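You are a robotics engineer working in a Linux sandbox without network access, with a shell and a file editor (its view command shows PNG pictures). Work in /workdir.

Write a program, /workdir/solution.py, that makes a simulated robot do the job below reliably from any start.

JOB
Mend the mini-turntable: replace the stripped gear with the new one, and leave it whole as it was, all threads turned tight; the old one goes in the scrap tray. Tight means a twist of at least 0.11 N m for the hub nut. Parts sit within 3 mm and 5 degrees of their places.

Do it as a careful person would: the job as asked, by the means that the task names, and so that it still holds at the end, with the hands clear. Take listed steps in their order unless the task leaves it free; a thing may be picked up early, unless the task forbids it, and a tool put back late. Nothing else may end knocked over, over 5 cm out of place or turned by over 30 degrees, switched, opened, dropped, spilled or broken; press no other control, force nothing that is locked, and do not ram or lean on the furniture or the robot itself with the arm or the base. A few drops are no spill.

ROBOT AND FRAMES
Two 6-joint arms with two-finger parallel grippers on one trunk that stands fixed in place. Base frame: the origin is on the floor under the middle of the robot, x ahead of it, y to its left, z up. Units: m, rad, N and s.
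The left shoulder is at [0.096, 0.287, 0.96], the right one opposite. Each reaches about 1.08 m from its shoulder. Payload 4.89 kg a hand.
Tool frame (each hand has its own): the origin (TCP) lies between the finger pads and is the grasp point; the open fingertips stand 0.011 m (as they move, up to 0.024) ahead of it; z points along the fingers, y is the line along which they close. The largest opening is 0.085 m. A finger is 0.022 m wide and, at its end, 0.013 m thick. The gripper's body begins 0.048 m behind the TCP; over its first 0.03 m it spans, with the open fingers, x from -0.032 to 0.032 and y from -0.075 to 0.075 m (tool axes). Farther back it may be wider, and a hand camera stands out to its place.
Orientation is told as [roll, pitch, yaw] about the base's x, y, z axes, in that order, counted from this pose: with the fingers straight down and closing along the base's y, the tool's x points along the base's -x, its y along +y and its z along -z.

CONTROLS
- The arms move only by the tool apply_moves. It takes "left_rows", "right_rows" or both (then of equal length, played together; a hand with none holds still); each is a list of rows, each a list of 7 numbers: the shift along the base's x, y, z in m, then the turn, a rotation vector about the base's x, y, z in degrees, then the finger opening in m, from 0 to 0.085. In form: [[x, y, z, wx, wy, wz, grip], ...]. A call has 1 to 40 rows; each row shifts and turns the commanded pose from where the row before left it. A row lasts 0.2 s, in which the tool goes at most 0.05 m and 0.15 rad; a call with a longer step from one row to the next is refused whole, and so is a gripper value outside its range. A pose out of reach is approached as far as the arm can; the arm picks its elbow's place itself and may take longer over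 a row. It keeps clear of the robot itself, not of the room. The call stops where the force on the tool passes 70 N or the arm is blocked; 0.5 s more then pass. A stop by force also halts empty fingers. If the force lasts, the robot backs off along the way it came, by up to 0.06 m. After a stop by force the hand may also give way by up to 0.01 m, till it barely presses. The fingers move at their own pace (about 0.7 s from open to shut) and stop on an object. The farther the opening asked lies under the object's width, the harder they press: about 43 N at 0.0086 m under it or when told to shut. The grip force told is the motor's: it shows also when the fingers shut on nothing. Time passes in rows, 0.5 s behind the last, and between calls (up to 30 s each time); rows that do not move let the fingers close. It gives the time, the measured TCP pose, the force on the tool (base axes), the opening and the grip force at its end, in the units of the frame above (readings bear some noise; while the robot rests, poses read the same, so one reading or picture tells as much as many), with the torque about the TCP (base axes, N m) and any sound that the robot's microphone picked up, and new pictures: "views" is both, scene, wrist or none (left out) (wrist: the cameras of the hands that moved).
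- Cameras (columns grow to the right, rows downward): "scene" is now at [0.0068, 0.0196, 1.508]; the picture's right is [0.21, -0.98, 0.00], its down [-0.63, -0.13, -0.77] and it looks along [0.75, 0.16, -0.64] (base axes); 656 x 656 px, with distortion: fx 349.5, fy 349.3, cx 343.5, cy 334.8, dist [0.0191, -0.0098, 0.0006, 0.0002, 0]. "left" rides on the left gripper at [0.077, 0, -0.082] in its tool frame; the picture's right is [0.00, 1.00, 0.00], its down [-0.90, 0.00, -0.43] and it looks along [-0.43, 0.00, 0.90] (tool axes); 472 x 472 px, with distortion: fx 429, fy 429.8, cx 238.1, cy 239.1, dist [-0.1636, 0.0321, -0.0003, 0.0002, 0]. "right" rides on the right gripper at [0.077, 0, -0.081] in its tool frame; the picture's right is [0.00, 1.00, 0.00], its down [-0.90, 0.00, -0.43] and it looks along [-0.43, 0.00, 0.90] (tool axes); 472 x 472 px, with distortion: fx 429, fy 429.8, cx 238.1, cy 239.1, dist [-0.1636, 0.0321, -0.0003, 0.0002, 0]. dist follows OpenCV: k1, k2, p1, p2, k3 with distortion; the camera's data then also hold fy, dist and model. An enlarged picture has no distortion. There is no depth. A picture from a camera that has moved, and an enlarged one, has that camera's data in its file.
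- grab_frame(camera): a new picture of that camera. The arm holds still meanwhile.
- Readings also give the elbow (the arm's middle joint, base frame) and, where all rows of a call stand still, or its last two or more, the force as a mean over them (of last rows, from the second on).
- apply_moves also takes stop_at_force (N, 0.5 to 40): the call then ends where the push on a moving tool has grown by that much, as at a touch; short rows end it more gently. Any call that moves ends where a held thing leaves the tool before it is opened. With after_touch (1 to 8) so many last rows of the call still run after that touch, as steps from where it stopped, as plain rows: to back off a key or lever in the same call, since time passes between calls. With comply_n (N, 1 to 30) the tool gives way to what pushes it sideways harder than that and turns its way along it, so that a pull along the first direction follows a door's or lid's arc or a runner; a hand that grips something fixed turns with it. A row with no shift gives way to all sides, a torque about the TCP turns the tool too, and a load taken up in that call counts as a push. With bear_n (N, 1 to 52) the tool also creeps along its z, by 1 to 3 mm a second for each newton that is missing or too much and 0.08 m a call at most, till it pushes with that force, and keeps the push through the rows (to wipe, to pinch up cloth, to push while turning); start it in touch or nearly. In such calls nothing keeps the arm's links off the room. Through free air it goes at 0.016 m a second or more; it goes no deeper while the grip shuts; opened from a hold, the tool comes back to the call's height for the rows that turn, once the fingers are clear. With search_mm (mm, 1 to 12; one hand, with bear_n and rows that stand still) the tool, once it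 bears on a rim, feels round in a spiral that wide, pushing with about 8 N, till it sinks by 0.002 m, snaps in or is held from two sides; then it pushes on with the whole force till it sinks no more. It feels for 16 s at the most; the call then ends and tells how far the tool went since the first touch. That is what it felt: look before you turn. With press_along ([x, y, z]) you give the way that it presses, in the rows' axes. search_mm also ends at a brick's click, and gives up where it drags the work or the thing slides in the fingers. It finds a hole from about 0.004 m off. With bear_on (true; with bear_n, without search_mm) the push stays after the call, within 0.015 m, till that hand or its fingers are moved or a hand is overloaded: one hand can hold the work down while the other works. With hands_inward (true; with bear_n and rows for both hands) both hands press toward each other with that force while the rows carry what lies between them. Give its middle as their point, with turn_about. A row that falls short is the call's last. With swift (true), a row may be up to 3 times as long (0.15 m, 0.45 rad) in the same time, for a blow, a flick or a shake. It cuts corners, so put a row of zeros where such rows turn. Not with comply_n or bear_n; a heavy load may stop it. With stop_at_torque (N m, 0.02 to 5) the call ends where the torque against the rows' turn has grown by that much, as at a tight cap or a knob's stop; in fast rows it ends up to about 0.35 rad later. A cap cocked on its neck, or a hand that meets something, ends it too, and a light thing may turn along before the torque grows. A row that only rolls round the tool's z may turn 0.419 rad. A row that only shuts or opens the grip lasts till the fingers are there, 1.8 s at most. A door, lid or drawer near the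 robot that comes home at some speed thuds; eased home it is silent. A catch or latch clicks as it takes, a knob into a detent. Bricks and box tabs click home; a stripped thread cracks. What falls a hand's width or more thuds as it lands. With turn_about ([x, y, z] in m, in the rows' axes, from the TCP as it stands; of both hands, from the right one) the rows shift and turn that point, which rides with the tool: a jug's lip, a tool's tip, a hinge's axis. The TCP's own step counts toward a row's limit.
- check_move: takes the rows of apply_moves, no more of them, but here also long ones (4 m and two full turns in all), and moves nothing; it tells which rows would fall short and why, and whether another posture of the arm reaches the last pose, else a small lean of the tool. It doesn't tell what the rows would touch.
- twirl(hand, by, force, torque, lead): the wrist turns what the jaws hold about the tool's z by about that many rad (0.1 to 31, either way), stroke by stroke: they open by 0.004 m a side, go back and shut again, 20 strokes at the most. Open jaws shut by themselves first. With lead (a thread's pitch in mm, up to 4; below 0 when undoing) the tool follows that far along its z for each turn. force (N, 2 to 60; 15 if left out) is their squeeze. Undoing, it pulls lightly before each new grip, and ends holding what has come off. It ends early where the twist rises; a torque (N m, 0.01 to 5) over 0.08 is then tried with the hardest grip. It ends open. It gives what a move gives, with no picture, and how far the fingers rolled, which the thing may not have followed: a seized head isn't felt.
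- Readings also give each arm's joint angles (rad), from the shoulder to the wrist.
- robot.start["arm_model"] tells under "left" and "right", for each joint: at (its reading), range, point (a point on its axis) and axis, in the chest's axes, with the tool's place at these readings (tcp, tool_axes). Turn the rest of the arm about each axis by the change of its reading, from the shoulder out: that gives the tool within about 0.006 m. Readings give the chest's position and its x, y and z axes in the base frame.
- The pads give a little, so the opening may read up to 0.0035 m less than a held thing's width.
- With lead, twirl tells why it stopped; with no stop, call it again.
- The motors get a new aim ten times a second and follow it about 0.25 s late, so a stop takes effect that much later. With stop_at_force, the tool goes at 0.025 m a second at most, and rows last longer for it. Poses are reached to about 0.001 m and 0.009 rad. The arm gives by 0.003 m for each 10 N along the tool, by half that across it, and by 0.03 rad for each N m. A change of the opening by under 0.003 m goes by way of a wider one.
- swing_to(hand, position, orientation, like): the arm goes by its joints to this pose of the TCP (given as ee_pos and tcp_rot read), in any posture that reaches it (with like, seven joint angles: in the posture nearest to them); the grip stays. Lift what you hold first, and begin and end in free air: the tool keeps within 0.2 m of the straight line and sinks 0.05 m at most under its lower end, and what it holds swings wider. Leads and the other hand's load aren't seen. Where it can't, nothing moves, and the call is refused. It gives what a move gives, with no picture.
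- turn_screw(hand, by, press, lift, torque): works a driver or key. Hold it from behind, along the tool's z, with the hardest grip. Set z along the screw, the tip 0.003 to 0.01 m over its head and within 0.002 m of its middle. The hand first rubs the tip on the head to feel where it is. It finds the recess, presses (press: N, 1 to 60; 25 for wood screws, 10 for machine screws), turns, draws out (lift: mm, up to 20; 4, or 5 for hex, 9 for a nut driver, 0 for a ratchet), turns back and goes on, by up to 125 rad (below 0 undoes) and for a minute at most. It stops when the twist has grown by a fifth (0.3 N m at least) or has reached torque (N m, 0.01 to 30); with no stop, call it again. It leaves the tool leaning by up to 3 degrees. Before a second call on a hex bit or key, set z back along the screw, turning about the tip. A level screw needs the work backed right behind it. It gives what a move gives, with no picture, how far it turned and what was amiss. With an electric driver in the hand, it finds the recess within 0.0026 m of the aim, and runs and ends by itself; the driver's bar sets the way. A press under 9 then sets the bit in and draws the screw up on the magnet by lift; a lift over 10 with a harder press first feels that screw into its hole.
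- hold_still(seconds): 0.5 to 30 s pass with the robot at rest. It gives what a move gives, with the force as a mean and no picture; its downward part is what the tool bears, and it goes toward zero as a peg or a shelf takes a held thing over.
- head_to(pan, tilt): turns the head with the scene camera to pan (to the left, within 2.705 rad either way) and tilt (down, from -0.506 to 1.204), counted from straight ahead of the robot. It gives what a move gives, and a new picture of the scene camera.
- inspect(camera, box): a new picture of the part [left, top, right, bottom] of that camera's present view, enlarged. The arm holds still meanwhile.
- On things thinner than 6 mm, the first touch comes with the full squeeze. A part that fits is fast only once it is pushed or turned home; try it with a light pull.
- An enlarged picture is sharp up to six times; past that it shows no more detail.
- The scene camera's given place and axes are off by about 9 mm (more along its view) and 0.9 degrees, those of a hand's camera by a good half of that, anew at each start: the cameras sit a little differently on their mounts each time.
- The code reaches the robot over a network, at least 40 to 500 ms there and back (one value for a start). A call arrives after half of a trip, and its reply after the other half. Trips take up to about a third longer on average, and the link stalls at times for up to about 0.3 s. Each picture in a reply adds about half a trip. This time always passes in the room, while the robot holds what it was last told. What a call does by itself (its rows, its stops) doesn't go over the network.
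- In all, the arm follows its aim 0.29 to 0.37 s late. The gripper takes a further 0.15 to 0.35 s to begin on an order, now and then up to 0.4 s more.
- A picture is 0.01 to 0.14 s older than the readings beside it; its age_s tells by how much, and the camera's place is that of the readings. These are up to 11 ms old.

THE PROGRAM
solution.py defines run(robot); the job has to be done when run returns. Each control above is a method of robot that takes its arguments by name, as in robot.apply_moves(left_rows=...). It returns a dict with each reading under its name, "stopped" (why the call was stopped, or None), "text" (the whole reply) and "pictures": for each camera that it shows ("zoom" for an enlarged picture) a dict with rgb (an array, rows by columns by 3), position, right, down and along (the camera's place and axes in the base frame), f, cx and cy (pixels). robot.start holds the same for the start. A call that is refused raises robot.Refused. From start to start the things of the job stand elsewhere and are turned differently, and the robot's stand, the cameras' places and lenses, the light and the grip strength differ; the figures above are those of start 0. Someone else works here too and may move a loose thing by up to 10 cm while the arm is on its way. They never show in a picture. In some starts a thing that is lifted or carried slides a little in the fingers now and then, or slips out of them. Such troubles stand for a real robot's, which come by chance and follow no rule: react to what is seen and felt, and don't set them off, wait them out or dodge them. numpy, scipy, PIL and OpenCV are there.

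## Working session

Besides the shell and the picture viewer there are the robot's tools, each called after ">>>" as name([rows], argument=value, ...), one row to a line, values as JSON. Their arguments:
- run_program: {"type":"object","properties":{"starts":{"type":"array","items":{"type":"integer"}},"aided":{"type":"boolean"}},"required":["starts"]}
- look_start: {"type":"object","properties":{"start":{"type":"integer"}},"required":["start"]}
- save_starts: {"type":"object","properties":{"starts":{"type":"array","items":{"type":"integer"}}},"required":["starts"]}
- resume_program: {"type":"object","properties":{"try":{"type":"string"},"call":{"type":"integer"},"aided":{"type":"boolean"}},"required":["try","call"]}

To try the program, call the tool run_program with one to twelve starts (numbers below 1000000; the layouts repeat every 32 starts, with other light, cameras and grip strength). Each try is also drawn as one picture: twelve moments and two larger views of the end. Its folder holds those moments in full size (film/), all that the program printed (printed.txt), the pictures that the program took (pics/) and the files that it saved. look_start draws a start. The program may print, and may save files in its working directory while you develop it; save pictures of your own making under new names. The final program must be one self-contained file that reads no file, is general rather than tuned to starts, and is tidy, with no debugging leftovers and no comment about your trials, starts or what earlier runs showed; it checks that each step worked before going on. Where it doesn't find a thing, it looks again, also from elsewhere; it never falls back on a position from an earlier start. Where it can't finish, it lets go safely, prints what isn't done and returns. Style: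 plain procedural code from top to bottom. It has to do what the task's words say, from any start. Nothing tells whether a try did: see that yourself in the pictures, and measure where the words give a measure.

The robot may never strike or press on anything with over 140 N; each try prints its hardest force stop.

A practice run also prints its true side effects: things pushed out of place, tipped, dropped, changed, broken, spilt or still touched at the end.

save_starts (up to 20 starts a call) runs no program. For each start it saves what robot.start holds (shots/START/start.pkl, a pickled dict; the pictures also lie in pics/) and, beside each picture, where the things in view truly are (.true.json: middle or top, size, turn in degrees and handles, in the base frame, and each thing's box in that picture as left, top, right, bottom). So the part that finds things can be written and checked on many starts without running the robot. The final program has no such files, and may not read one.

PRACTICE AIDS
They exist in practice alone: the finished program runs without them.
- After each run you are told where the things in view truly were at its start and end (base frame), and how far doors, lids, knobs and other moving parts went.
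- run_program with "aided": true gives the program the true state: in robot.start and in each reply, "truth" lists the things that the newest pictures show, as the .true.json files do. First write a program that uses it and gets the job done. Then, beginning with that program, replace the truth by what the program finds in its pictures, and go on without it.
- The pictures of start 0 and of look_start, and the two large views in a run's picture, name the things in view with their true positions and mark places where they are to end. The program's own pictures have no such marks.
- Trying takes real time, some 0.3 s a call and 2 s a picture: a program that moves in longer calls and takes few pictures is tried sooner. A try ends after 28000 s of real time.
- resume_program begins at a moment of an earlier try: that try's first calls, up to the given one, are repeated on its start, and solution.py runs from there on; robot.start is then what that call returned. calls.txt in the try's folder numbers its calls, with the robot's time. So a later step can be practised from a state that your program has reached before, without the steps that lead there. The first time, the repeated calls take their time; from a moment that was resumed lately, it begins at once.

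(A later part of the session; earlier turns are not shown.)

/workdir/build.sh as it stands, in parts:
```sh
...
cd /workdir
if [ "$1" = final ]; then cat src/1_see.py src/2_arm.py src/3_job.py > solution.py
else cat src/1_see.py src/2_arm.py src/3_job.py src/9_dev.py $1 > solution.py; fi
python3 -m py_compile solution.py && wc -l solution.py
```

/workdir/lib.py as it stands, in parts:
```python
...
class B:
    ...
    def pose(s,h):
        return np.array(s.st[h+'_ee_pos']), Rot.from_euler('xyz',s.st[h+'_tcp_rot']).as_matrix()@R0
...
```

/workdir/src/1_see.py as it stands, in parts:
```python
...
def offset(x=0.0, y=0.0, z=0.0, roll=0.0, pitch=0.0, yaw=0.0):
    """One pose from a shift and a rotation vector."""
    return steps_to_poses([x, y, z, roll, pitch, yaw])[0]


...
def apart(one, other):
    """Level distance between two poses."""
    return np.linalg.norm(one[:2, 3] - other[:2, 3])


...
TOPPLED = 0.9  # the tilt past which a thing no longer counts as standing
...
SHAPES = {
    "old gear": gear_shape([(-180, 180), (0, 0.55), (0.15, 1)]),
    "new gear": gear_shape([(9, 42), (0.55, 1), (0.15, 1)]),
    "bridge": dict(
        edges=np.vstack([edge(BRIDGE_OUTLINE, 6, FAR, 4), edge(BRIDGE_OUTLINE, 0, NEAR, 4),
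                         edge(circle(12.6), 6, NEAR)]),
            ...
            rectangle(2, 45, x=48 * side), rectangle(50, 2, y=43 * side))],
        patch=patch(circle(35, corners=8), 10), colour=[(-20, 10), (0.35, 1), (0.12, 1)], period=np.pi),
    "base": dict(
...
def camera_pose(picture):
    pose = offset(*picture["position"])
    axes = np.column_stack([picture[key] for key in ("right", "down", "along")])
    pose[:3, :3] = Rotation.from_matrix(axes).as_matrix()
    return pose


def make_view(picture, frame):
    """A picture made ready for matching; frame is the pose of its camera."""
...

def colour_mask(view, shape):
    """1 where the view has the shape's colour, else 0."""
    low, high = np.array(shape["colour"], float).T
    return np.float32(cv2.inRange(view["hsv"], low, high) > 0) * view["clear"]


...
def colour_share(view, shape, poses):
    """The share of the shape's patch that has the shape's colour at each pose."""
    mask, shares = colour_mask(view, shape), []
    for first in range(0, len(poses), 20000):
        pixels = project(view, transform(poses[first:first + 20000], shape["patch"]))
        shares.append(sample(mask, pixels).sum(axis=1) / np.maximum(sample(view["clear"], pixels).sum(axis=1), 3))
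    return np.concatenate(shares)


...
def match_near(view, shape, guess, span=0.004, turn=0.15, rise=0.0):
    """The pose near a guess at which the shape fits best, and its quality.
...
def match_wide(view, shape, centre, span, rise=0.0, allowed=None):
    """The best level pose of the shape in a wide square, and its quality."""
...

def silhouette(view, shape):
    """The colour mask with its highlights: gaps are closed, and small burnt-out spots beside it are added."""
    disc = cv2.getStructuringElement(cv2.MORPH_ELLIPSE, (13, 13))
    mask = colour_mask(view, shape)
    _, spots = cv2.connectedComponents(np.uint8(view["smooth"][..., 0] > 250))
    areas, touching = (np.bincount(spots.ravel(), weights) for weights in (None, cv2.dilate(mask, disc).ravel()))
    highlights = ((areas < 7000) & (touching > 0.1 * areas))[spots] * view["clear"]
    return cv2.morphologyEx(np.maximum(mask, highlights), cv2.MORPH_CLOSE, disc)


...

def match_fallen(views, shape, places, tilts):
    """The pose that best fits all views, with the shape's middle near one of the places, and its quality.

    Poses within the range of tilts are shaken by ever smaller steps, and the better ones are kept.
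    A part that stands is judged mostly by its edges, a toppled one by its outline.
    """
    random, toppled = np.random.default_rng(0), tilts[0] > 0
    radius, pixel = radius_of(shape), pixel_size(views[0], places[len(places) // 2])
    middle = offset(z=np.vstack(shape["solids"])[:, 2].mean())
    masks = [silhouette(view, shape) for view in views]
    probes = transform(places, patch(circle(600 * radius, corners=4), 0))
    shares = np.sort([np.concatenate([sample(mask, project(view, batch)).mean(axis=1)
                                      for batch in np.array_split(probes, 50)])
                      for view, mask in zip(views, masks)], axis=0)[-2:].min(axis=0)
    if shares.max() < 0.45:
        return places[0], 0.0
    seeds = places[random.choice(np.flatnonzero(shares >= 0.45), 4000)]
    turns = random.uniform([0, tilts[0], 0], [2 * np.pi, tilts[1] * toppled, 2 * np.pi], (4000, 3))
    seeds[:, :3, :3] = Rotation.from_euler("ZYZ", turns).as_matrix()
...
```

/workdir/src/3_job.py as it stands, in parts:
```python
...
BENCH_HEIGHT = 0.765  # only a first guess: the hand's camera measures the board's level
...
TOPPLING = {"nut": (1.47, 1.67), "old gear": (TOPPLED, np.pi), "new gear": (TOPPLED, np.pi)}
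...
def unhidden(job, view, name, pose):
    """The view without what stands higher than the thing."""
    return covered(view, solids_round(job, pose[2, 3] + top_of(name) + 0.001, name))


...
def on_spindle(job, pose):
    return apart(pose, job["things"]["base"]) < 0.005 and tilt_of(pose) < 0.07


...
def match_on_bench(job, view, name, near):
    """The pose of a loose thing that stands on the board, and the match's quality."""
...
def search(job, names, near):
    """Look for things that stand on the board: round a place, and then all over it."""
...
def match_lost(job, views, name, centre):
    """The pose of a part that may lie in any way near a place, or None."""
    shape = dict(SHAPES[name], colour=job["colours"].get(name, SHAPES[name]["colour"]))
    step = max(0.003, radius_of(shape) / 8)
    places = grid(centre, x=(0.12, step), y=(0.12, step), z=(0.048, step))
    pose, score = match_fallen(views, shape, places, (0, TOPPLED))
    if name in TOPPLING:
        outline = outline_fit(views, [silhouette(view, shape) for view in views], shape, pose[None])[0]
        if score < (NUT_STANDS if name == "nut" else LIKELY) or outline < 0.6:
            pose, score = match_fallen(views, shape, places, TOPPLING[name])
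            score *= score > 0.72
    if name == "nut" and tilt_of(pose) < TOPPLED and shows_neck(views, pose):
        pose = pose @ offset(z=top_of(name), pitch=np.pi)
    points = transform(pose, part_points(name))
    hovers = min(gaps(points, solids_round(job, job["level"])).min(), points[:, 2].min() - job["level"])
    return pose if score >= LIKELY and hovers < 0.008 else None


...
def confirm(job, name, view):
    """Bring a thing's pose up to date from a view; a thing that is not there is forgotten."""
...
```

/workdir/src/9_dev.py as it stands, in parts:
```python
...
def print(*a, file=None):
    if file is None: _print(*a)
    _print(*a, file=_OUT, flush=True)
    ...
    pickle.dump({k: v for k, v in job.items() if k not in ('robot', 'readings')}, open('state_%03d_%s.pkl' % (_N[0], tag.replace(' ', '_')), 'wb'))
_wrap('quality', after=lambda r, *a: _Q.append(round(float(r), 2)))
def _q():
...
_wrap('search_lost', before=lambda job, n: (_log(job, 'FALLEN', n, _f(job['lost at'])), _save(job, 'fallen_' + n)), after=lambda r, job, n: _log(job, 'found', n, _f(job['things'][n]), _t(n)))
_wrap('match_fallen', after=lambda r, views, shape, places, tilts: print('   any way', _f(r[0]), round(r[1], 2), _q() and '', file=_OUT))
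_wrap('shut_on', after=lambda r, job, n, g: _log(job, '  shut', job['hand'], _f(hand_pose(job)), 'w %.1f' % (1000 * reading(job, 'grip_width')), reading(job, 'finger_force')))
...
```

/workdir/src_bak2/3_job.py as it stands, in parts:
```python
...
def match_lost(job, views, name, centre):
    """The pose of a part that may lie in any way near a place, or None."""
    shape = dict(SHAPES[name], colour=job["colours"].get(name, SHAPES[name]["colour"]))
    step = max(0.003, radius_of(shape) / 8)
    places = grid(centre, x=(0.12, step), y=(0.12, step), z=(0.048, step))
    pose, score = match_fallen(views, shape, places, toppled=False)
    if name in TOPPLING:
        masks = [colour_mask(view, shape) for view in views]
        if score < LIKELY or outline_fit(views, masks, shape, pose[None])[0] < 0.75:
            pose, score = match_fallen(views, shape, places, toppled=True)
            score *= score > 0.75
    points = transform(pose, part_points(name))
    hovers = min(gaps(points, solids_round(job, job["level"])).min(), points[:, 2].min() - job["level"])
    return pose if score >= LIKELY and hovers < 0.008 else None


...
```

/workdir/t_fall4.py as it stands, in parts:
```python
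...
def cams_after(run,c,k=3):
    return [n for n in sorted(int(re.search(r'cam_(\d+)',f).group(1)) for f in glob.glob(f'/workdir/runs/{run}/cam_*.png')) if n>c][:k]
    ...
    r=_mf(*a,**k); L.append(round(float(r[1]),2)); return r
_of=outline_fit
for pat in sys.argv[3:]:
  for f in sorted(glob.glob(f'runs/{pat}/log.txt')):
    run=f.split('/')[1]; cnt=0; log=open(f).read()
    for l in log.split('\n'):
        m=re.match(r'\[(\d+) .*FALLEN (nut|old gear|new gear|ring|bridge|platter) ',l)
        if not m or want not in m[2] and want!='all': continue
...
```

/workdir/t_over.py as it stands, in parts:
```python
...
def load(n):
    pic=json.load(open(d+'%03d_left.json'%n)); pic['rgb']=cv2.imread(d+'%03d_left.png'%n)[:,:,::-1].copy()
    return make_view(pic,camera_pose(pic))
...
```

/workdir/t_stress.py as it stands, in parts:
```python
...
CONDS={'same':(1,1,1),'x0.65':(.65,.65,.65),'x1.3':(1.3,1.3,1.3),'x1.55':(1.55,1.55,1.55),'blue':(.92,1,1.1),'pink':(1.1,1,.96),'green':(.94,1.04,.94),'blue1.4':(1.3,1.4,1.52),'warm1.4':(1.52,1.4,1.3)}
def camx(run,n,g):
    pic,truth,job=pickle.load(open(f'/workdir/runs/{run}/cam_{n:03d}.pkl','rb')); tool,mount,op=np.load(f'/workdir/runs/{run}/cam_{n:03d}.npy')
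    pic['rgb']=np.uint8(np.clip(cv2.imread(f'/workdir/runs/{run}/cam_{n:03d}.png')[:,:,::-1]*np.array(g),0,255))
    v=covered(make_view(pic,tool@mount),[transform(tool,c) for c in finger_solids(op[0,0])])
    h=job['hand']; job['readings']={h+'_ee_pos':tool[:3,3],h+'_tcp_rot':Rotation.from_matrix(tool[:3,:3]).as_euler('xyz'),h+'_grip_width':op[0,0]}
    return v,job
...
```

```bash
cd /workdir && python3 - <<'E'
p='src/1_see.py'; s=open(p).read()
def rep(a,b):
    global s
    assert s.count(a)==1,(a,s.count(a)); s=s.replace(a,b)
rep('''def colour_mask(view, shape):
    """1 where the view has the shape's colour, else 0."""
    low, high = np.array(shape["colour"], float).T''','''def colour_mask(view, colour):
    """1 where the view has this colour, else 0."""
    low, high = np.array(colour, float).T''')
rep('mask, shares = colour_mask(view, shape), []','mask, shares = colour_mask(view, shape["colour"]), []')
rep('def silhouette(view, shape):','def silhouette(view, colour):')
rep('    mask = colour_mask(view, shape)\n','    mask = colour_mask(view, colour)\n')
rep('def match_fallen(views, shape, places, tilts):','def match_fallen(views, masks, shape, places, tilts):')
rep('    masks = [silhouette(view, shape) for view in views]\n','')
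open(p,'w').write(s)
p='src/3_job.py'; s=open(p).read()
rep('''    shape = dict(SHAPES[name], colour=job["colours"].get(name, SHAPES[name]["colour"]))
''','''    shape = SHAPES[name]
    masks = [silhouette(view, job["colours"].get(name, shape["colour"])) for view in views]
''')
rep('match_fallen(views, shape, places, (0, TOPPLED))','match_fallen(views, masks, shape, places, (0, TOPPLED))')
rep('outline_fit(views, [silhouette(view, shape) for view in views], shape, pose[None])[0]','outline_fit(views, masks, shape, pose[None])[0]')
rep('match_fallen(views, shape, places, TOPPLING[name])','match_fallen(views, masks, shape, places, TOPPLING[name])')
open(p,'w').write(s)
p='src/9_dev.py'; s=open(p).read()
rep('lambda r, views, shape, places, tilts:','lambda r, *a:')
open(p,'w').write(s)
p='t_fall4.py'; s=open(p).read()
rep('''_of=outline_fit
''','''_of=outline_fit
def outline_fit(views,masks,shape,poses):
    r=_of(views,masks,shape,poses)
    if len(poses)==1 and len(L)==1: L.append('o%.2f'%r[0])
    return r
''')
open(p,'w').write(s)
E
export OMP_NUM_THREADS=1 OPENBLAS_NUM_THREADS=1
(MAX=2 timeout 560 python3 t_fall4.py 'old gear' 1.0 '02*' '03*' > /tmp/f_old.txt 2>&1 & MAX=2 timeout 560 python3 t_fall4.py 'old gear' 1.45 '02*' '03*' > /tmp/f_new.txt 2>&1; wait); cat /tmp/f_old.txt; echo; cat /tmp/f_new.txt
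```

```text
022_start12 105 old gear tilt 0 true 0 miss [1. 1. 0.] [0.44, 'o0.87'] 12s
022_start12 120 old gear tilt 0 true 0 miss [ 1.  1. -0.] [0.45, 'o0.84'] 13s
022_start16 94 old gear tilt 25 true 25 miss [ 1. -0.  0.] [0.62, 'o0.83'] 13s
022_start16 104 old gear tilt 25 true 25 miss [ 1. -0.  0.] [0.58, 'o0.75'] 13s
022_start6 104 old gear tilt 3 true 3 miss [ 1.  1. -0.] [0.38, 'o0.79'] 12s
022_start6 120 old gear tilt 3 true 3 miss [ 2.  1. -0.] [0.45, 'o0.93'] 13s
022_start9 120 old gear tilt 1 true 0 miss [ 1.  1. -0.] [0.42, 'o0.91'] 13s
022_start9 131 old gear tilt 0 true 0 miss [ 1.  1. -0.] [0.44, 'o0.92'] 12s
025_start1 137 old gear tilt 0 true 0 miss [ 0. -2.  0.] [0.61, 'o0.95'] 13s
025_start10 87 old gear tilt 15 true 15 miss [1. 1. 1.] [0.59, 'o0.93'] 13s
025_start21 116 old gear tilt 0 true 0 miss [ 1.  1. -1.] [0.65, 'o0.96'] 13s
025_start23 116 old gear tilt 0 true 0 miss [1. 1. 0.] [0.57, 'o0.82'] 14s
025_start27 129 old gear tilt 0 true 0 miss [ 1.  1. -0.] [0.56, 'o0.92'] 14s
025_start9 187 old gear tilt 0 true 0 miss [ 1.  1. -0.] [0.61, 'o0.99'] 13s
032_start19 127 old gear tilt 0 true 0 miss [ 1.  1. -1.] [0.6, 'o0.91'] 13s

022_start12 105 old gear tilt 0 true 0 miss [ 1.  1. -0.] [0.41, 'o0.72'] 13s
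022_start12 120 old gear NONE [0.36, 'o0.40', 0.63] [0.759, 0.228, 0.806] 0
022_start16 94 old gear tilt 25 true 25 miss [ 1. -1.  0.] [0.59, 'o0.72'] 14s
022_start16 104 old gear tilt 25 true 25 miss [ 1. -0.  0.] [0.57, 'o0.77'] 12s
022_start6 104 old gear tilt 3 true 3 miss [ 1.  1. -0.] [0.36, 'o0.71'] 12s
022_start6 120 old gear NONE [0.36, 'o0.59', 0.59] [0.795, 0.053, 0.81] 3
022_start9 120 old gear tilt 0 true 0 miss [ 1.  1. -0.] [0.43, 'o0.92'] 14s
022_start9 131 old gear tilt 0 true 0 miss [ 1.  1. -0.] [0.43, 'o0.69'] 13s
025_start1 137 old gear tilt 0 true 0 miss [ 0. -2.  0.] [0.59, 'o0.93'] 13s
025_start10 87 old gear tilt 15 true 15 miss [1. 1. 1.] [0.57, 'o0.84'] 13s
025_start21 116 old gear tilt 1 true 0 miss [ 1.  1. -1.] [0.62, 'o0.95'] 14s
025_start23 116 old gear NONE [0.51, 'o0.57', 0.64] [0.771, 0.24, 0.805] 0
025_start27 129 old gear tilt 0 true 0 miss [ 1.  1. -1.] [0.53, 'o0.71'] 10s
025_start9 187 old gear tilt 0 true 0 miss [ 1.  1. -0.] [0.61, 'o0.99'] 11s
032_start19 127 old gear tilt 0 true 0 miss [ 1.  1. -1.] [0.59, 'o0.91'] 10s
```

```bash
cd /workdir && export OMP_NUM_THREADS=1 OPENBLAS_NUM_THREADS=1
cat > /tmp/reg.sh <<'E'
cd /workdir
(MAX=2 python3 t_fall4.py 'nut' 1.0 '02[2-9]*' '03*' > /tmp/n10.txt 2>&1;  MAX=3 python3 t_fall4.py 'new gear' 1.0 '02[2-9]*' '03*' > /tmp/g10.txt 2>&1) &
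(MAX=2 python3 t_fall4.py 'nut' 1.45 '02[2-9]*' '03*' > /tmp/n14.txt 2>&1;  MAX=3 python3 t_fall4.py 'new gear' 1.45 '02[2-9]*' '03*' > /tmp/g14.txt 2>&1) &
wait
E
bash /tmp/reg.sh; for k in n g; do paste -d'\n' /tmp/${k}10.txt <(sed 's/^\S* \S* /      x1.45 /' /tmp/${k}14.txt); done
```

```text
Still running in the background as job /tmp/bash_jobs.1000/2ce1205af4bb (pid 5245).
```

```bash
cat /tmp/bash_jobs.1000/2ce1205af4bb/stdout | cut -c1-130
```

```text
022_start22 48 nut tilt 0 true 0 miss [ 0. -0.  1.] [0.87, 'o0.94'] 16s
      x1.45 nut tilt 1 true 0 miss [ 0. -0.  1.] [0.87, 'o0.85'] 16s
022_start28 41 nut tilt 0 true 0 miss [-1.  0.  0.] [0.88, 'o0.97'] 15s
      x1.45 nut tilt 1 true 0 miss [-1.  0.  0.] [0.89, 'o0.75'] 15s
022_start28 59 nut tilt 1 true 0 miss [-0.  0. -0.] [0.89, 'o0.96'] 15s
      x1.45 nut tilt 1 true 0 miss [-0.  0. -0.] [0.89, 'o0.84'] 15s
022_start7 215 nut tilt 88 true 90 miss [ 0. -1.  3.] [0.49, 'o0.62', 0.8] 26s
      x1.45 nut tilt 94 true 90 miss [ 0. -1.  2.] [0.52, 'o0.64', 0.81] 27s
023_start13 63 nut tilt 93 true 90 miss [-1. -1.  1.] [0.47, 'o0.62', 0.85] 30s
      x1.45 nut tilt 92 true 90 miss [-0. -1.  1.] [0.49, 'o0.58', 0.84] 29s
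023_start13 92 nut tilt 92 true 90 miss [-0. -1.  1.] [0.47, 'o0.65', 0.86] 28s
      x1.45 nut tilt 94 true 90 miss [-0. -1.  1.] [0.5, 'o0.69', 0.84] 29s
024_start12 169 nut tilt 95 true 90 miss [1. 1. 0.] [0.53, 'o0.69', 0.81] 28s
      x1.45 nut tilt 95 true 90 miss [1. 1. 1.] [0.49, 'o0.64', 0.8] 27s
024_start12 185 nut tilt 85 true 90 miss [ 0.  1. -1.] [0.51, 'o0.67', 0.84] 29s
      x1.45 nut tilt 89 true 90 miss [0. 0. 1.] [0.5, 'o0.67', 0.83] 27s
024_start13 165 nut tilt 1 true 0 miss [ 0.  0. -0.] [0.92, 'o0.97'] 17s
      x1.45 nut tilt 1 true 0 miss [0. 0. 0.] [0.92, 'o0.98'] 15s
024_start13 182 nut tilt 3 true 0 miss [ 0.  0. -0.] [0.92, 'o0.97'] 16s
      x1.45 nut tilt 3 true 0 miss [-0.  0. -0.] [0.92, 'o0.98'] 16s
024_start17 154 nut tilt 84 true 90 miss [0. 1. 0.] [0.51, 'o0.62', 0.8] 30s
      x1.45 nut tilt 87 true 90 miss [0. 1. 0.] [0.43, 'o0.75', 0.78] 31s
024_start17 168 nut tilt 85 true 90 miss [-1.  1.  1.] [0.58, 'o0.61', 0.79] 28s
      x1.45 nut tilt 84 true 90 miss [-2.  1.  2.] [0.61, 'o0.62', 0.79] 31s
024_start3 163 nut tilt 85 true 90 miss [-1.  1. -0.] [0.54, 'o0.56', 0.82] 35s
      x1.45 nut tilt 84 true 90 miss [-0.  1.  0.] [0.5, 'o0.58', 0.8] 34s
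024_start3 177 nut tilt 85 true 90 miss [-1. -0. -0.] [0.5, 'o0.52', 0.83] 36s
      x1.45 nut tilt 84 true 90 miss [-0. -0. -1.] [0.6, 'o0.52', 0.83] 35s
024_start4 166 nut tilt 1 true 0 miss [-0. -0. -0.] [0.91, 'o0.97'] 21s
      x1.45 nut tilt 1 true 0 miss [ 0. -0. -0.] [0.91, 'o0.97'] 20s
024_start4 184 nut tilt 91 true 90 miss [-1. -1.  1.] [0.32, 'o0.66', 0.83] 37s
      x1.45 nut tilt 87 true 90 miss [-1. -1.  2.] [0.4, 'o0.69', 0.82] 37s
024_start7 177 nut tilt 91 true 90 miss [ 1. -1.  1.] [0.34, 'o0.71', 0.8] 37s
      x1.45 nut tilt 95 true 90 miss [ 0. -1.  1.] [0.45, 'o0.72', 0.78] 36s
024_start7 195 nut tilt 1 true 0 miss [-0. -0.  0.] [0.92, 'o0.91'] 18s
      x1.45 nut tilt 1 true 0 miss [-0. -0.  0.] [0.88, 'o0.95'] 18s
025_start0 38 nut tilt 46 true 45 miss [ 0. -0.  0.] [0.89, 'o0.92'] 17s
      x1.45 nut tilt 46 true 45 miss [ 0. -0.  0.] [0.9, 'o0.86'] 19s
025_start14 41 nut tilt 1 true 0 miss [-1.  0.  0.] [0.91, 'o0.95'] 18s
      x1.45 nut tilt 2 true 0 miss [-0.  0. -0.] [0.91, 'o0.82'] 18s
025_start14 57 nut tilt 84 true 90 miss [-1.  0.  0.] [0.44, 'o0.63', 0.81] 38s
      x1.45 nut tilt 85 true 90 miss [-1.  1.  1.] [0.48, 'o0.60', 0.82] 37s
025_start19 43 nut tilt 1 true 0 miss [-0. -1. -1.] [0.9, 'o0.94'] 18s
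      x1.45 nut tilt 1 true 0 miss [-0. -1. -1.] [0.9, 'o0.94'] 20s
025_start30 41 nut tilt 84 true 90 miss [-1. -0.  2.] [0.44, 'o0.72', 0.85] 34s
      x1.45 nut tilt 85 true 90 miss [-1.  0.  2.] [0.43, 'o0.71', 0.83] 34s
025_start30 57 nut tilt 85 true 90 miss [-1.  1.  1.] [0.46, 'o0.70', 0.84] 30s
      x1.45 nut tilt 85 true 90 miss [-1.  1.  1.] [0.46, 'o0.72', 0.83] 30s
032_start16 214 nut tilt 168 true 179 miss [-1. -0. -0.] [0.83, 'o0.87'] 18s
      x1.45 nut tilt 168 true 179 miss [-1. -0. -0.] [0.82, 'o0.88'] 18s
032_start16 231 nut tilt 86 true 90 miss [-1.  1.  1.] [0.4, 'o0.71', 0.83] 33s
      x1.45 nut tilt 86 true 90 miss [-0.  1.  2.] [0.44, 'o0.68', 0.8] 33s
022_start11 138 new gear tilt 0 true 0 miss [-0. -0.  0.] [0.57, 'o0.99'] 15s
      x1.45 new gear tilt 0 true 0 miss [-0. -0. -0.] [0.55, 'o0.96'] 15s
022_start25 155 new gear tilt 124 true 123 miss [-1.  0. -1.] [0.15, 'o0.58', 0.93] 26s
      x1.45 new gear tilt 127 true 123 miss [-1.  0.  1.] [0.12, 'o0.59', 0.89] 26s
022_start25 196 new gear tilt 124 true 123 miss [-1.  0.  2.] [0.13, 'o0.61', 0.91] 26s
      x1.45 new gear tilt 125 true 123 miss [-1. -0.  0.] [0.14, 'o0.54', 0.89] 26s
022_start25 239 new gear tilt 126 true 123 miss [-0.  0. -0.] [0.14, 'o0.57', 0.95] 26s
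      x1.45 new gear tilt 127 true 123 miss [-0.  1.  0.] [0.13, 'o0.54', 0.88] 26s
022_start7 117 new gear tilt 16 true 16 miss [0. 0. 0.] [0.63, 'o0.98'] 13s
      x1.45 new gear tilt 16 true 16 miss [0. 0. 0.] [0.6, 'o0.99'] 13s
022_start7 135 new gear tilt 0 true 0 miss [ 0. -1. -1.] [0.62, 'o0.99'] 14s
      x1.45 new gear tilt 1 true 0 miss [ 0. -1. -1.] [0.59, 'o0.99'] 14s
023_start12 52 new gear tilt 124 true 122 miss [ 0.  0. -0.] [0.09, 'o0.61', 0.94] 29s
      x1.45 new gear tilt 121 true 122 miss [-0. -0.  0.] [0.08, 'o0.57', 0.83] 29s
023_start12 67 new gear tilt 124 true 122 miss [ 0.  0. -1.] [0.1, 'o0.56', 0.95] 30s
      x1.45 new gear tilt 122 true 122 miss [ 1. -0. -1.] [0.07, 'o0.56', 0.9] 29s
023_start17 49 new gear tilt 125 true 123 miss [-1.  0. -0.] [0.14, 'o0.56', 0.91] 26s
      x1.45 new gear tilt 126 true 123 miss [-1. -0. -1.] [0.13, 'o0.61', 0.9] 26s
023_start17 62 new gear tilt 125 true 123 miss [-1.  1.  0.] [0.12, 'o0.53', 0.95] 25s
      x1.45 new gear tilt 126 true 123 miss [-1.  0.  0.] [0.13, 'o0.61', 0.92] 26s
023_start17 76 new gear tilt 124 true 123 miss [-1.  1.  1.] [0.13, 'o0.61', 0.96] 23s
      x1.45 new gear tilt 125 true 123 miss [-1.  1.  2.] [0.14, 'o0.60', 0.94] 23s
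023_start20 48 new gear tilt 123 true 122 miss [ 1.  0. -0.] [0.05, 'o0.71', 0.98] 22s
      x1.45 new gear tilt 124 true 122 miss [ 0. -1. -0.] [0.04, 'o0.71', 0.96] 21s
023_start20 62 new gear tilt 125 true 123 miss [ 0.  0. -0.] [0.08, 'o0.71', 0.96] 20s
      x1.45 new gear tilt 125 true 123 miss [ 0. -0. -0.] [0.11, 'o0.74', 0.88] 20s
023_start20 76 new gear tilt 123 true 123 miss [ 0. -0. -0.] [0.12, 'o0.75', 0.96] 22s
      x1.45 new gear tilt 125 true 123 miss [ 0. -1.  0.] [0.13, 'o0.72', 0.95] 22s
023_start29 47 new gear tilt 124 true 123 miss [-0. -0. -0.] [0.09, 'o0.54', 0.98] 24s
      x1.45 new gear tilt 126 true 123 miss [-1. -0.  0.] [0.12, 'o0.49', 0.95] 23s
023_start29 60 new gear tilt 125 true 123 miss [ 0.  1. -0.] [0.18, 'o0.69', 0.96] 23s
      x1.45 new gear tilt 124 true 123 miss [-1.  1.  1.] [0.14, 'o0.52', 0.97] 23s
023_start29 73 new gear tilt 125 true 123 miss [-0.  1.  0.] [0.16, 'o0.70', 0.96] 23s
      x1.45 new gear tilt 125 true 123 miss [-0.  0.  0.] [0.14, 'o0.51', 0.95] 22s
024_start12 52 new gear tilt 0 true 0 miss [ 0. -0. -0.] [0.6, 'o0.99'] 13s
      x1.45 new gear tilt 0 true 0 miss [ 0. -0. -0.] [0.58, 'o0.87'] 14s
024_start12 72 new gear tilt 125 true 123 miss [-1.  0.  1.] [0.12, 'o0.49', 0.92] 26s
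      x1.45 new gear tilt 125 true 123 miss [-1.  0.  1.] [0.11, 'o0.49', 0.89] 26s
024_start12 89 new gear tilt 0 true 0 miss [-0.  0. -0.] [0.61, 'o1.00'] 13s
      x1.45 new gear tilt 0 true 0 miss [-0.  0. -0.] [0.6, 'o0.88'] 14s
024_start13 46 new gear tilt 122 true 121 miss [-0.  1. -1.] [0.14, 'o0.68', 0.96] 26s
      x1.45 new gear tilt 122 true 121 miss [-0.  1. -0.] [0.19, 'o0.68', 0.98] 26s
024_start13 63 new gear tilt 0 true 0 miss [-0. -0. -1.] [0.63, 'o1.00'] 15s
      x1.45 new gear tilt 0 true 0 miss [-0. -0. -1.] [0.61, 'o0.98'] 14s
024_start13 81 new gear tilt 126 true 122 miss [ 0. -0. -1.] [0.16, 'o0.82', 0.94] 26s
      x1.45 new gear tilt 126 true 122 miss [ 1. -0. -1.] [0.11, 'o0.71', 0.94] 26s
024_start17 48 new gear tilt 125 true 123 miss [-0.  1.  1.] [0.16, 'o0.67', 0.95] 26s
      x1.45 new gear tilt 122 true 123 miss [-1.  0.  3.] [0.16, 'o0.62', 0.87] 25s
024_start17 65 new gear tilt 0 true 0 miss [-0. -0. -0.] [0.58, 'o0.98'] 13s
      x1.45 new gear tilt 0 true 0 miss [-0. -0. -0.] [0.56, 'o0.65'] 12s
024_start17 80 new gear tilt 0 true 0 miss [ 1.  0. -1.] [0.63, 'o0.99'] 15s
      x1.45 new gear tilt 0 true 0 miss [ 0.  1. -0.] [0.61, 'o0.79'] 12s
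024_start20 46 new gear tilt 123 true 123 miss [-0. -1. -0.] [0.08, 'o0.78', 0.98] 25s
      x1.45 new gear tilt 124 true 123 miss [ 0. -0.  1.] [0.09, 'o0.78', 0.96] 26s
024_start20 63 new gear tilt 0 true 0 miss [ 0. -0. -0.] [0.61, 'o1.00'] 13s
      x1.45 new gear tilt 0 true 0 miss [ 0. -0. -0.] [0.6, 'o0.99'] 14s
024_start20 83 new gear tilt 124 true 123 miss [-1.  0.  1.] [0.09, 'o0.57', 0.96] 26s
      x1.45 new gear tilt 126 true 123 miss [-1. -0.  1.] [0.09, 'o0.57', 0.93] 27s
024_start29 46 new gear tilt 126 true 123 miss [0. 0. 0.] [0.19, 'o0.72', 0.96] 26s
      x1.45 new gear tilt 124 true 123 miss [0. 0. 0.] [0.19, 'o0.72', 0.97] 27s
024_start29 63 new gear tilt 0 true 0 miss [-0. -0.  0.] [0.58, 'o0.99'] 14s
      x1.45 new gear tilt 0 true 0 miss [-0. -0.  0.] [0.57, 'o0.99'] 14s
024_start29 82 new gear tilt 124 true 122 miss [ 1.  0. -0.] [0.18, 'o0.73', 0.96] 26s
      x1.45 new gear tilt 124 true 122 miss [ 1. -0. -1.] [0.16, 'o0.72', 0.95] 26s
024_start3 52 new gear tilt 126 true 123 miss [-0.  0.  1.] [0.06, 'o0.60', 0.94] 25s
      x1.45 new gear tilt 127 true 123 miss [-0.  0. -0.] [0.06, 'o0.57', 0.94] 24s
024_start3 70 new gear tilt 0 true 0 miss [ 0. -0. -0.] [0.57, 'o1.00'] 14s
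      x1.45 new gear tilt 0 true 0 miss [ 0. -0.  0.] [0.56, 'o1.00'] 14s
024_start3 89 new gear tilt 0 true 0 miss [-0.  0. -0.] [0.56, 'o1.00'] 12s
      x1.45 new gear tilt 0 true 0 miss [-0.  0. -0.] [0.54, 'o1.00'] 12s
024_start4 45 new gear tilt 127 true 123 miss [ 1. -0. -1.] [0.21, 'o0.82', 1.0] 23s
      x1.45 new gear tilt 125 true 123 miss [-0. -1.  0.] [0.2, 'o0.82', 0.99] 23s
024_start4 63 new gear tilt 0 true 0 miss [ 0. -0.  0.] [0.56, 'o1.00'] 12s
      x1.45 new gear tilt 0 true 0 miss [ 0. -0.  0.] [0.55, 'o1.00'] 14s
024_start4 81 new gear tilt 124 true 122 miss [-1.  0. -1.] [0.1, 'o0.56', 0.95] 23s
      x1.45 new gear tilt 123 true 122 miss [-1.  0. -0.] [0.1, 'o0.59', 0.97] 23s
024_start7 49 new gear tilt 125 true 123 miss [-0.  1.  0.] [0.11, 'o0.52', 0.97] 22s
      x1.45 new gear tilt 125 true 123 miss [-1.  1.  0.] [0.12, 'o0.54', 0.97] 22s
024_start7 68 new gear tilt 0 true 0 miss [-0.  0.  1.] [0.59, 'o0.99'] 10s
      x1.45 new gear tilt 0 true 0 miss [-0.  0.  1.] [0.58, 'o0.97'] 10s
024_start7 86 new gear tilt 125 true 123 miss [-1.  1.  1.] [0.15, 'o0.55', 0.92] 19s
      x1.45 new gear tilt 126 true 123 miss [-0. -0.  0.] [0.16, 'o0.62', 0.92] 19s
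025_start10 143 new gear tilt 32 true 32 miss [-0.  0.  0.] [0.61, 'o0.87'] 11s
      x1.45 new gear tilt 32 true 32 miss [-0.  0.  0.] [0.59, 'o0.86'] 10s
025_start14 164 new gear tilt 0 true 0 miss [-0.  0. -0.] [0.6, 'o0.98'] 11s
      x1.45 new gear tilt 0 true 0 miss [-0.  0. -0.] [0.58, 'o0.98'] 11s
025_start14 225 new gear tilt 0 true 0 miss [-0.  0.  0.] [0.56, 'o0.97'] 10s
      x1.45 new gear tilt 0 true 0 miss [-0.  0.  0.] [0.56, 'o0.85'] 10s
025_start15 146 new gear tilt 0 true 0 miss [-0.  0. -1.] [0.61, 'o0.99'] 10s
      x1.45 new gear tilt 0 true 0 miss [-0.  0. -1.] [0.61, 'o1.00'] 10s
025_start15 163 new gear tilt 10 true 10 miss [ 0. -1.  1.] [0.58, 'o0.98'] 12s
      x1.45 new gear tilt 10 true 10 miss [ 0. -0.  1.] [0.58, 'o0.98'] 11s
025_start23 164 new gear tilt 0 true 0 miss [-0. -0.  0.] [0.62, 'o0.99'] 12s
      x1.45 new gear tilt 0 true 0 miss [-0. -0.  0.] [0.6, 'o0.99'] 13s
025_start23 181 new gear tilt 0 true 0 miss [ 0. -0.  0.] [0.61, 'o0.97'] 11s
      x1.45 new gear tilt 0 true 0 miss [ 0. -0.  0.] [0.59, 'o0.97'] 11s
029_start1048 131 new gear tilt 0 true 0 miss [ 0. -0.  0.] [0.61, 'o0.99'] 10s
      x1.45 new gear tilt 0 true 0 miss [ 0. -0.  0.] [0.6, 'o0.99'] 11s
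```

```bash
cd /workdir && export OMP_NUM_THREADS=1 OPENBLAS_NUM_THREADS=1
cat > t_false.py <<'E'
from t_stress import *
rng=np.random.default_rng(1); Q=[]; bad=0; n_ok=0
for f in sorted(glob.glob('runs/03[123]*/log.txt'))+sorted(glob.glob('runs/025*/log.txt')):
    run=f.split('/')[1]
    for l in open(f):
        m=re.match(r'\[(\d+) \d+s\]\s+confirm (old gear|tray) True',l)
        if not m or not os.path.exists(f'runs/{run}/cam_{int(m[1]):03d}.pkl'): continue
        name=m[2]
        for c in ('x1.55','blue','blue1.4','green'):
            v,job=camx(run,int(m[1]),CONDS[c])
            try: confirm(job,name,v); n_ok+=1
            except RuntimeError: print('FAIL',run,m[1],name,c,flush=True)
        v,job=camx(run,int(m[1]),(1,1,1)); e=job['things'][name]
        if on_spindle(job,e) or name=='tray': continue
        for k in range(3):
            a=rng.uniform(0,7); r=rng.uniform(0.012,0.07); g=offset(r*np.cos(a),r*np.sin(a))@e
            p,q=match_near(unhidden(job,v,name,g),SHAPES[name],g,0.006,np.pi/6)
            if apart(p,e)>0.004: Q.append((round(float(q),2),round(r*1000)))
print(n_ok,'confirmed;',len(Q),'absent, highest',sorted(Q)[-12:])
E
cat > t_survey.py <<'E'
from t_stress import *
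for f in sorted(glob.glob('runs/03[23]*/log.txt'))[::2]:
    run=f.split('/')[1]; log=open(f).read(); out=[]
    n=int(re.search(r'\[(\d+) \d+s\] search tray',log)[1]); nn=cams_after(run,n,1)[0]
    _,after=camx(run,nn,(1,1,1)); T=after['things']
    for c in ('same','x0.65','x1.55','blue','pink','green'):
        v,job=camx(run,n,CONDS[c]); r=[]
        for name in ('new gear','tray'):
            p,q=match_on_bench(job,v,name,T['frame']@offset(x=0.2)); r.append('%.2f%s'%(q,'' if apart(p,T[name])<0.005 else '!'))
        v,job=camx(run,cams_after(run,0,1)[0],CONDS[c])
        p,q=match_wide(v,SHAPES['top'],offset(0.01,0.01)@T['base'],0.12,rise=0.012); r.append('%.2f%s'%(q,'' if apart(p,T['base'])<0.02 else '!'))
        v,job=camx(run,cams_after(run,0,8)[-1],CONDS[c]); job['things']={k:T[k] for k in('nut','platter')}
        p,q=match_near(unhidden(job,v,'frame',T['base']),SHAPES['frame'],T['base']); r.append('%.2f'%q)
        pic=json.load(open(f'runs/{run}/pics/001_scene.json')); pic['rgb']=np.uint8(np.clip(cv2.imread(f'runs/{run}/pics/001_scene.png')[:,:,::-1]*np.array(CONDS[c]),0,255))
        v=make_view(pic,camera_pose(pic)); pan=np.arctan2(pic['along'][1],pic['along'][0])
        pose,_=match_wide(v,SHAPES['turntable'],offset(0.7,0.6*np.sin(pan),BENCH_HEIGHT),0.6)
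        p,q=max([match_near(v,SHAPES['board'],pose@offset(yaw=k*np.pi/2),0.006,0.1) for k in range(4)],key=lambda x:x[1]); r.append('%.2f%s'%(q,'' if apart(p,T['base'])<0.05 else '!'))
        print(run,c,*r,flush=True)
E
(timeout 570 python3 t_false.py > /tmp/a.txt 2>&1 & timeout 570 python3 t_survey.py > /tmp/b.txt 2>&1; wait); cat /tmp/a.txt; echo 'run cond newgear tray top frame board'; cat /tmp/b.txt
```

```text
FAIL 032_start6 102 tray green
815 confirmed; 336 absent, highest [(0.13, 30), (0.13, 37), (0.14, 14), (0.15, 13), (0.15, 13), (0.15, 14), (0.16, 13), (0.16, 13), (0.17, 12), (0.17, 13), (0.18, 14), (0.19, 12)]
run cond newgear tray top frame board
032_start1 same 0.55 0.92 0.91 0.83 0.73
032_start1 x0.65 0.55 0.91 0.90 0.80 0.72
032_start1 x1.55 0.52 0.92 0.72 0.84 0.33!
032_start1 blue 0.55 0.92 0.91 0.83 0.73
032_start1 pink 0.55 0.92 0.91 0.83 0.73
032_start1 green 0.55 0.92 0.91 0.82 0.73
032_start19 same 0.68 0.93 0.90 0.85 0.67
032_start19 x0.65 0.68 0.93 0.89 0.83 0.66
032_start19 x1.55 0.66 0.93 0.88 0.87 0.29!
032_start19 blue 0.68 0.93 0.90 0.85 0.66
032_start19 pink 0.68 0.93 0.90 0.85 0.62
032_start19 green 0.68 0.93 0.90 0.85 0.65
032_start22 same 0.57 0.93 0.92 0.82 0.84
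032_start22 x0.65 0.57 0.92 0.91 0.79 0.83
032_start22 x1.55 0.54 0.93 0.82 0.83 0.54
032_start22 blue 0.57 0.93 0.91 0.82 0.83
032_start22 pink 0.56 0.93 0.92 0.82 0.83
032_start22 green 0.57 0.93 0.92 0.81 0.84
032_start5 same 0.61 0.36 0.91 0.82 0.59
032_start5 x0.65 0.61 0.36 0.91 0.80 0.58
032_start5 x1.55 0.59 0.30 0.78 0.83 0.36
032_start5 blue 0.61 0.31 0.91 0.82 0.61
032_start5 pink 0.61 0.36 0.91 0.82 0.59
032_start5 green 0.61 0.36 0.91 0.82 0.59
033_start0 same 0.58 0.91 0.92 0.78 0.75
033_start0 x0.65 0.57 0.90 0.91 0.75 0.74
033_start0 x1.55 0.57 0.92 0.87 0.81 0.18!
033_start0 blue 0.57 0.91 0.92 0.78 0.74
033_start0 pink 0.58 0.91 0.92 0.79 0.74
033_start0 green 0.58 0.91 0.92 0.78 0.74
033_start17 same 0.55 0.88 0.91 0.78 0.74
033_start17 x0.65 0.55 0.87 0.90 0.76 0.73
033_start17 x1.55 0.52 0.89 0.77 0.80 0.55
033_start17 blue 0.54 0.88 0.90 0.78 0.73
033_start17 pink 0.55 0.87 0.91 0.79 0.73
033_start17 green 0.55 0.88 0.91 0.78 0.73
033_start20 same 0.60 0.90 0.90 0.80 0.85
033_start20 x0.65 0.60 0.89 0.89 0.77 0.84
033_start20 x1.55 0.59 0.90 0.83 0.82 0.27!
033_start20 blue 0.60 0.90 0.90 0.80 0.85
033_start20 pink 0.61 0.90 0.90 0.80 0.85
033_start20 green 0.61 0.90 0.90 0.79 0.85
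033_start4 same 0.65 0.88 0.91 0.84 0.71
033_start4 x0.65 0.65 0.87 0.90 0.82 0.70
033_start4 x1.55 0.01! 0.89 0.85 0.86 0.25!
033_start4 blue 0.65 0.88 0.91 0.84 0.70
033_start4 pink 0.64 0.88 0.91 0.84 0.70
033_start4 green 0.65 0.88 0.91 0.84 0.71
```

>>> save_starts(starts=[700000,700001,700002,700003,700004,700005,700006,700007,700008,700009,700010,700011,700012,700013,700014,700015,700016,700017,700018,700019])

```text
shots/700000: start.pkl, pics/000_scene.true.json, pics/000_right.true.json, pics/000_left.true.json
shots/700001: start.pkl, pics/000_scene.true.json, pics/000_right.true.json, pics/000_left.true.json
shots/700002: start.pkl, pics/000_scene.true.json, pics/000_right.true.json, pics/000_left.true.json
shots/700003: start.pkl, pics/000_scene.true.json, pics/000_right.true.json, pics/000_left.true.json
shots/700004: start.pkl, pics/000_scene.true.json, pics/000_right.true.json, pics/000_left.true.json
shots/700005: start.pkl, pics/000_scene.true.json, pics/000_right.true.json, pics/000_left.true.json
shots/700006: start.pkl, pics/000_scene.true.json, pics/000_right.true.json, pics/000_left.true.json
shots/700007: start.pkl, pics/000_scene.true.json, pics/000_right.true.json, pics/000_left.true.json
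shots/700008: start.pkl, pics/000_scene.true.json, pics/000_right.true.json, pics/000_left.true.json
shots/700009: start.pkl, pics/000_scene.true.json, pics/000_right.true.json, pics/000_left.true.json
shots/700010: start.pkl, pics/000_scene.true.json, pics/000_right.true.json, pics/000_left.true.json
shots/700011: start.pkl, pics/000_scene.true.json, pics/000_right.true.json, pics/000_left.true.json
shots/700012: start.pkl, pics/000_scene.true.json, pics/000_right.true.json, pics/000_left.true.json
shots/700013: start.pkl, pics/000_scene.true.json, pics/000_right.true.json, pics/000_left.true.json
shots/700014: start.pkl, pics/000_scene.true.json, pics/000_right.true.json, pics/000_left.true.json
shots/700015: start.pkl, pics/000_scene.true.json, pics/000_right.true.json, pics/000_left.true.json
shots/700016: start.pkl, pics/000_scene.true.json, pics/000_right.true.json, pics/000_left.true.json
shots/700017: start.pkl, pics/000_scene.true.json, pics/000_right.true.json, pics/000_left.true.json
shots/700018: start.pkl, pics/000_scene.true.json, pics/000_right.true.json, pics/000_left.true.json
shots/700019: start.pkl, pics/000_scene.true.json, pics/000_right.true.json, pics/000_left.true.json
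```

>>> save_starts(starts=[700020,700021,700022,700023,700024,700025,700026,700027,700028,700029,700030,700031,700032,700033,700034,700035,700036,700037,700038,700039])

```text
shots/700020: start.pkl, pics/000_scene.true.json, pics/000_right.true.json, pics/000_left.true.json
shots/700021: start.pkl, pics/000_scene.true.json, pics/000_right.true.json, pics/000_left.true.json
shots/700022: start.pkl, pics/000_scene.true.json, pics/000_right.true.json, pics/000_left.true.json
shots/700023: start.pkl, pics/000_scene.true.json, pics/000_right.true.json, pics/000_left.true.json
shots/700024: start.pkl, pics/000_scene.true.json, pics/000_right.true.json, pics/000_left.true.json
shots/700025: start.pkl, pics/000_scene.true.json, pics/000_right.true.json, pics/000_left.true.json
shots/700026: start.pkl, pics/000_scene.true.json, pics/000_right.true.json, pics/000_left.true.json
shots/700027: start.pkl, pics/000_scene.true.json, pics/000_right.true.json, pics/000_left.true.json
shots/700028: start.pkl, pics/000_scene.true.json, pics/000_right.true.json, pics/000_left.true.json
shots/700029: start.pkl, pics/000_scene.true.json, pics/000_right.true.json, pics/000_left.true.json
shots/700030: start.pkl, pics/000_scene.true.json, pics/000_right.true.json, pics/000_left.true.json
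shots/700031: start.pkl, pics/000_scene.true.json, pics/000_right.true.json, pics/000_left.true.json
shots/700032: start.pkl, pics/000_scene.true.json, pics/000_right.true.json, pics/000_left.true.json
shots/700033: start.pkl, pics/000_scene.true.json, pics/000_right.true.json, pics/000_left.true.json
shots/700034: start.pkl, pics/000_scene.true.json, pics/000_right.true.json, pics/000_left.true.json
shots/700035: start.pkl, pics/000_scene.true.json, pics/000_right.true.json, pics/000_left.true.json
shots/700036: start.pkl, pics/000_scene.true.json, pics/000_right.true.json, pics/000_left.true.json
shots/700037: start.pkl, pics/000_scene.true.json, pics/000_right.true.json, pics/000_left.true.json
shots/700038: start.pkl, pics/000_scene.true.json, pics/000_right.true.json, pics/000_left.true.json
shots/700039: start.pkl, pics/000_scene.true.json, pics/000_right.true.json, pics/000_left.true.json
```

>>> save_starts(starts=[700040,700041,700042,700043,700044,700045,700046,700047,700048,700049,700050,700051,700052,700053,700054,700055,700056,700057,700058,700059])

```text
shots/700040: start.pkl, pics/000_scene.true.json, pics/000_right.true.json, pics/000_left.true.json
shots/700041: start.pkl, pics/000_scene.true.json, pics/000_right.true.json, pics/000_left.true.json
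shots/700042: start.pkl, pics/000_scene.true.json, pics/000_right.true.json, pics/000_left.true.json
shots/700043: start.pkl, pics/000_scene.true.json, pics/000_right.true.json, pics/000_left.true.json
shots/700044: start.pkl, pics/000_scene.true.json, pics/000_right.true.json, pics/000_left.true.json
shots/700045: start.pkl, pics/000_scene.true.json, pics/000_right.true.json, pics/000_left.true.json
shots/700046: start.pkl, pics/000_scene.true.json, pics/000_right.true.json, pics/000_left.true.json
shots/700047: start.pkl, pics/000_scene.true.json, pics/000_right.true.json, pics/000_left.true.json
shots/700048: start.pkl, pics/000_scene.true.json, pics/000_right.true.json, pics/000_left.true.json
shots/700049: start.pkl, pics/000_scene.true.json, pics/000_right.true.json, pics/000_left.true.json
shots/700050: start.pkl, pics/000_scene.true.json, pics/000_right.true.json, pics/000_left.true.json
shots/700051: start.pkl, pics/000_scene.true.json, pics/000_right.true.json, pics/000_left.true.json
shots/700052: start.pkl, pics/000_scene.true.json, pics/000_right.true.json, pics/000_left.true.json
shots/700053: start.pkl, pics/000_scene.true.json, pics/000_right.true.json, pics/000_left.true.json
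shots/700054: start.pkl, pics/000_scene.true.json, pics/000_right.true.json, pics/000_left.true.json
shots/700055: start.pkl, pics/000_scene.true.json, pics/000_right.true.json, pics/000_left.true.json
shots/700056: start.pkl, pics/000_scene.true.json, pics/000_right.true.json, pics/000_left.true.json
shots/700057: start.pkl, pics/000_scene.true.json, pics/000_right.true.json, pics/000_left.true.json
shots/700058: start.pkl, pics/000_scene.true.json, pics/000_right.true.json, pics/000_left.true.json
shots/700059: start.pkl, pics/000_scene.true.json, pics/000_right.true.json, pics/000_left.true.json
```

```bash
cd /workdir && export OMP_NUM_THREADS=1 OPENBLAS_NUM_THREADS=1
sed -i 's/gear_shape(\[(9, 42), (0.55, 1), (0.15, 1)\])/gear_shape([(9, 42), (0.45, 1), (0.15, 1)])/; s/colour=\[(-20, 10), (0.35, 1), (0.12, 1)\]/colour=[(-20, 14), (0.35, 1), (0.12, 1)]/' src/1_see.py
python3 -c "
import json;t=json.load(open('shots/700000/pics/000_scene.true.json'));print(str(t)[:600])"
cat > t_board.py <<'E'
from t_common import *
part=int(sys.argv[1]); gain=float(sys.argv[2]) if len(sys.argv)>2 else 1
for d in sorted(glob.glob('shots/*'),key=lambda d:int(d[6:]))[part::2]:
    s=pickle.load(open(d+'/start.pkl','rb')); pic=dict(s['pictures']['scene']); pan=s['head pan, tilt'][0]
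    pic['rgb']=np.uint8(np.clip(pic['rgb']*gain,0,255))
    T=json.load(open(d+'/pics/000_scene.true.json')); T=T if isinstance(T,list) else T.get('things',T)
    t=next((t for t in T if 'platter' in t['name']),None)
    v=make_view(pic,camera_pose(pic))
    pose,q0=match_wide(v,SHAPES['turntable'],offset(0.7,0.6*np.sin(pan),BENCH_HEIGHT),0.6)
    r=[match_near(v,SHAPES['board'],pose@offset(yaw=k*np.pi/2),0.006,0.1) for k in range(4)]
    p,q=max(r,key=lambda x:x[1])
    c=t and (t.get('centre') or t.get('top'))
    print(d[6:],int(d[6:])%32,'q0 %.2f q %.2f second %.2f'%(q0,q,sorted(x[1] for x in r)[-2]),'miss %.0f'%(1000*np.linalg.norm(p[:2,3]-c[:2])) if c else 'hidden','median %d clipped %.3f'%(np.median(pic['rgb']),np.mean(pic['rgb'].min(axis=2)>250)),flush=True)
E
(timeout 570 python3 t_board.py 0 > /tmp/a.txt 2>&1 & timeout 570 python3 t_board.py 1 > /tmp/b.txt 2>&1; wait); cat /tmp/a.txt /tmp/b.txt | wc -l; cat /tmp/a.txt /tmp/b.txt | sort -k6 -n | head -16; echo; cat /tmp/a.txt /tmp/b.txt | awk '{print $NF, $0}' | sort -n | tail -8
```

```text
{'time_s': 0.0, 'things': [{'name': 'gear', 'centre': [0.873, 0.115, 0.781], 'size': [0.051, 0.051, 0.032], 'yaw': 114.0, 'tilt': 0, 'foot_top_z': [0.765, 0.797], 'box': [353, 323, 368, 337]}, {'name': 'mini-turntable platter', 'centre': [0.796, 0.265, 0.826], 'size': [0.15, 0.15, 0.022], 'yaw': -45.0, 'tilt': 0, 'foot_top_z': [0.815, 0.836], 'box': [288, 314, 335, 345]}, {'name': 'hub nut', 'centre': [0.796, 0.265, 0.844], 'size': [0.024, 0.024, 0.014], 'yaw': -45.0, 'tilt': 0, 'foot_top_z': [0.837, 0.851], 'box': [307, 318, 315, 325]}, {'name': 'scrap tray', 'top': [0.99, 0.07, 0.769], 'size
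92
5 5 q0 0.80 q 0.59 second 0.39 miss 25 median 144 clipped 0.000
700008 8 q0 0.78 q 0.64 second 0.43 miss 14 median 145 clipped 0.031
26 26 q0 0.73 q 0.66 second 0.45 miss 22 median 165 clipped 0.001
700005 5 q0 0.82 q 0.66 second 0.41 miss 26 median 139 clipped 0.000
700010 10 q0 0.73 q 0.66 second 0.36 miss 27 median 159 clipped 0.000
19 19 q0 0.62 q 0.67 second 0.37 miss 12 median 176 clipped 0.066
700026 26 q0 0.86 q 0.68 second 0.49 miss 22 median 131 clipped 0.044
700003 3 q0 0.86 q 0.70 second 0.48 miss 40 median 135 clipped 0.040
4 4 q0 0.75 q 0.71 second 0.42 miss 9 median 142 clipped 0.032
700037 5 q0 0.82 q 0.71 second 0.43 miss 7 median 153 clipped 0.042
700000 0 q0 0.82 q 0.72 second 0.47 miss 39 median 102 clipped 0.000
2 2 q0 0.88 q 0.73 second 0.50 miss 9 median 144 clipped 0.020
700022 22 q0 0.83 q 0.73 second 0.46 miss 11 median 141 clipped 0.010
1 1 q0 0.85 q 0.74 second 0.51 miss 28 median 154 clipped 0.044
17 17 q0 0.83 q 0.74 second 0.47 miss 7 median 144 clipped 0.050
700020 20 q0 0.82 q 0.74 second 0.47 miss 14 median 142 clipped 0.023

0.048 28 28 q0 0.89 q 0.85 second 0.50 miss 9 median 143 clipped 0.048
0.050 17 17 q0 0.83 q 0.74 second 0.47 miss 7 median 144 clipped 0.050
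0.052 700042 10 q0 0.84 q 0.83 second 0.49 miss 11 median 141 clipped 0.052
0.056 700051 19 q0 0.85 q 0.75 second 0.57 miss 10 median 148 clipped 0.056
0.056 700058 26 q0 0.84 q 0.76 second 0.48 miss 14 median 122 clipped 0.056
0.057 21 21 q0 0.88 q 0.85 second 0.49 miss 19 median 137 clipped 0.057
0.059 700031 31 q0 0.84 q 0.76 second 0.48 miss 2 median 160 clipped 0.059
0.066 19 19 q0 0.62 q 0.67 second 0.37 miss 12 median 176 clipped 0.066
```

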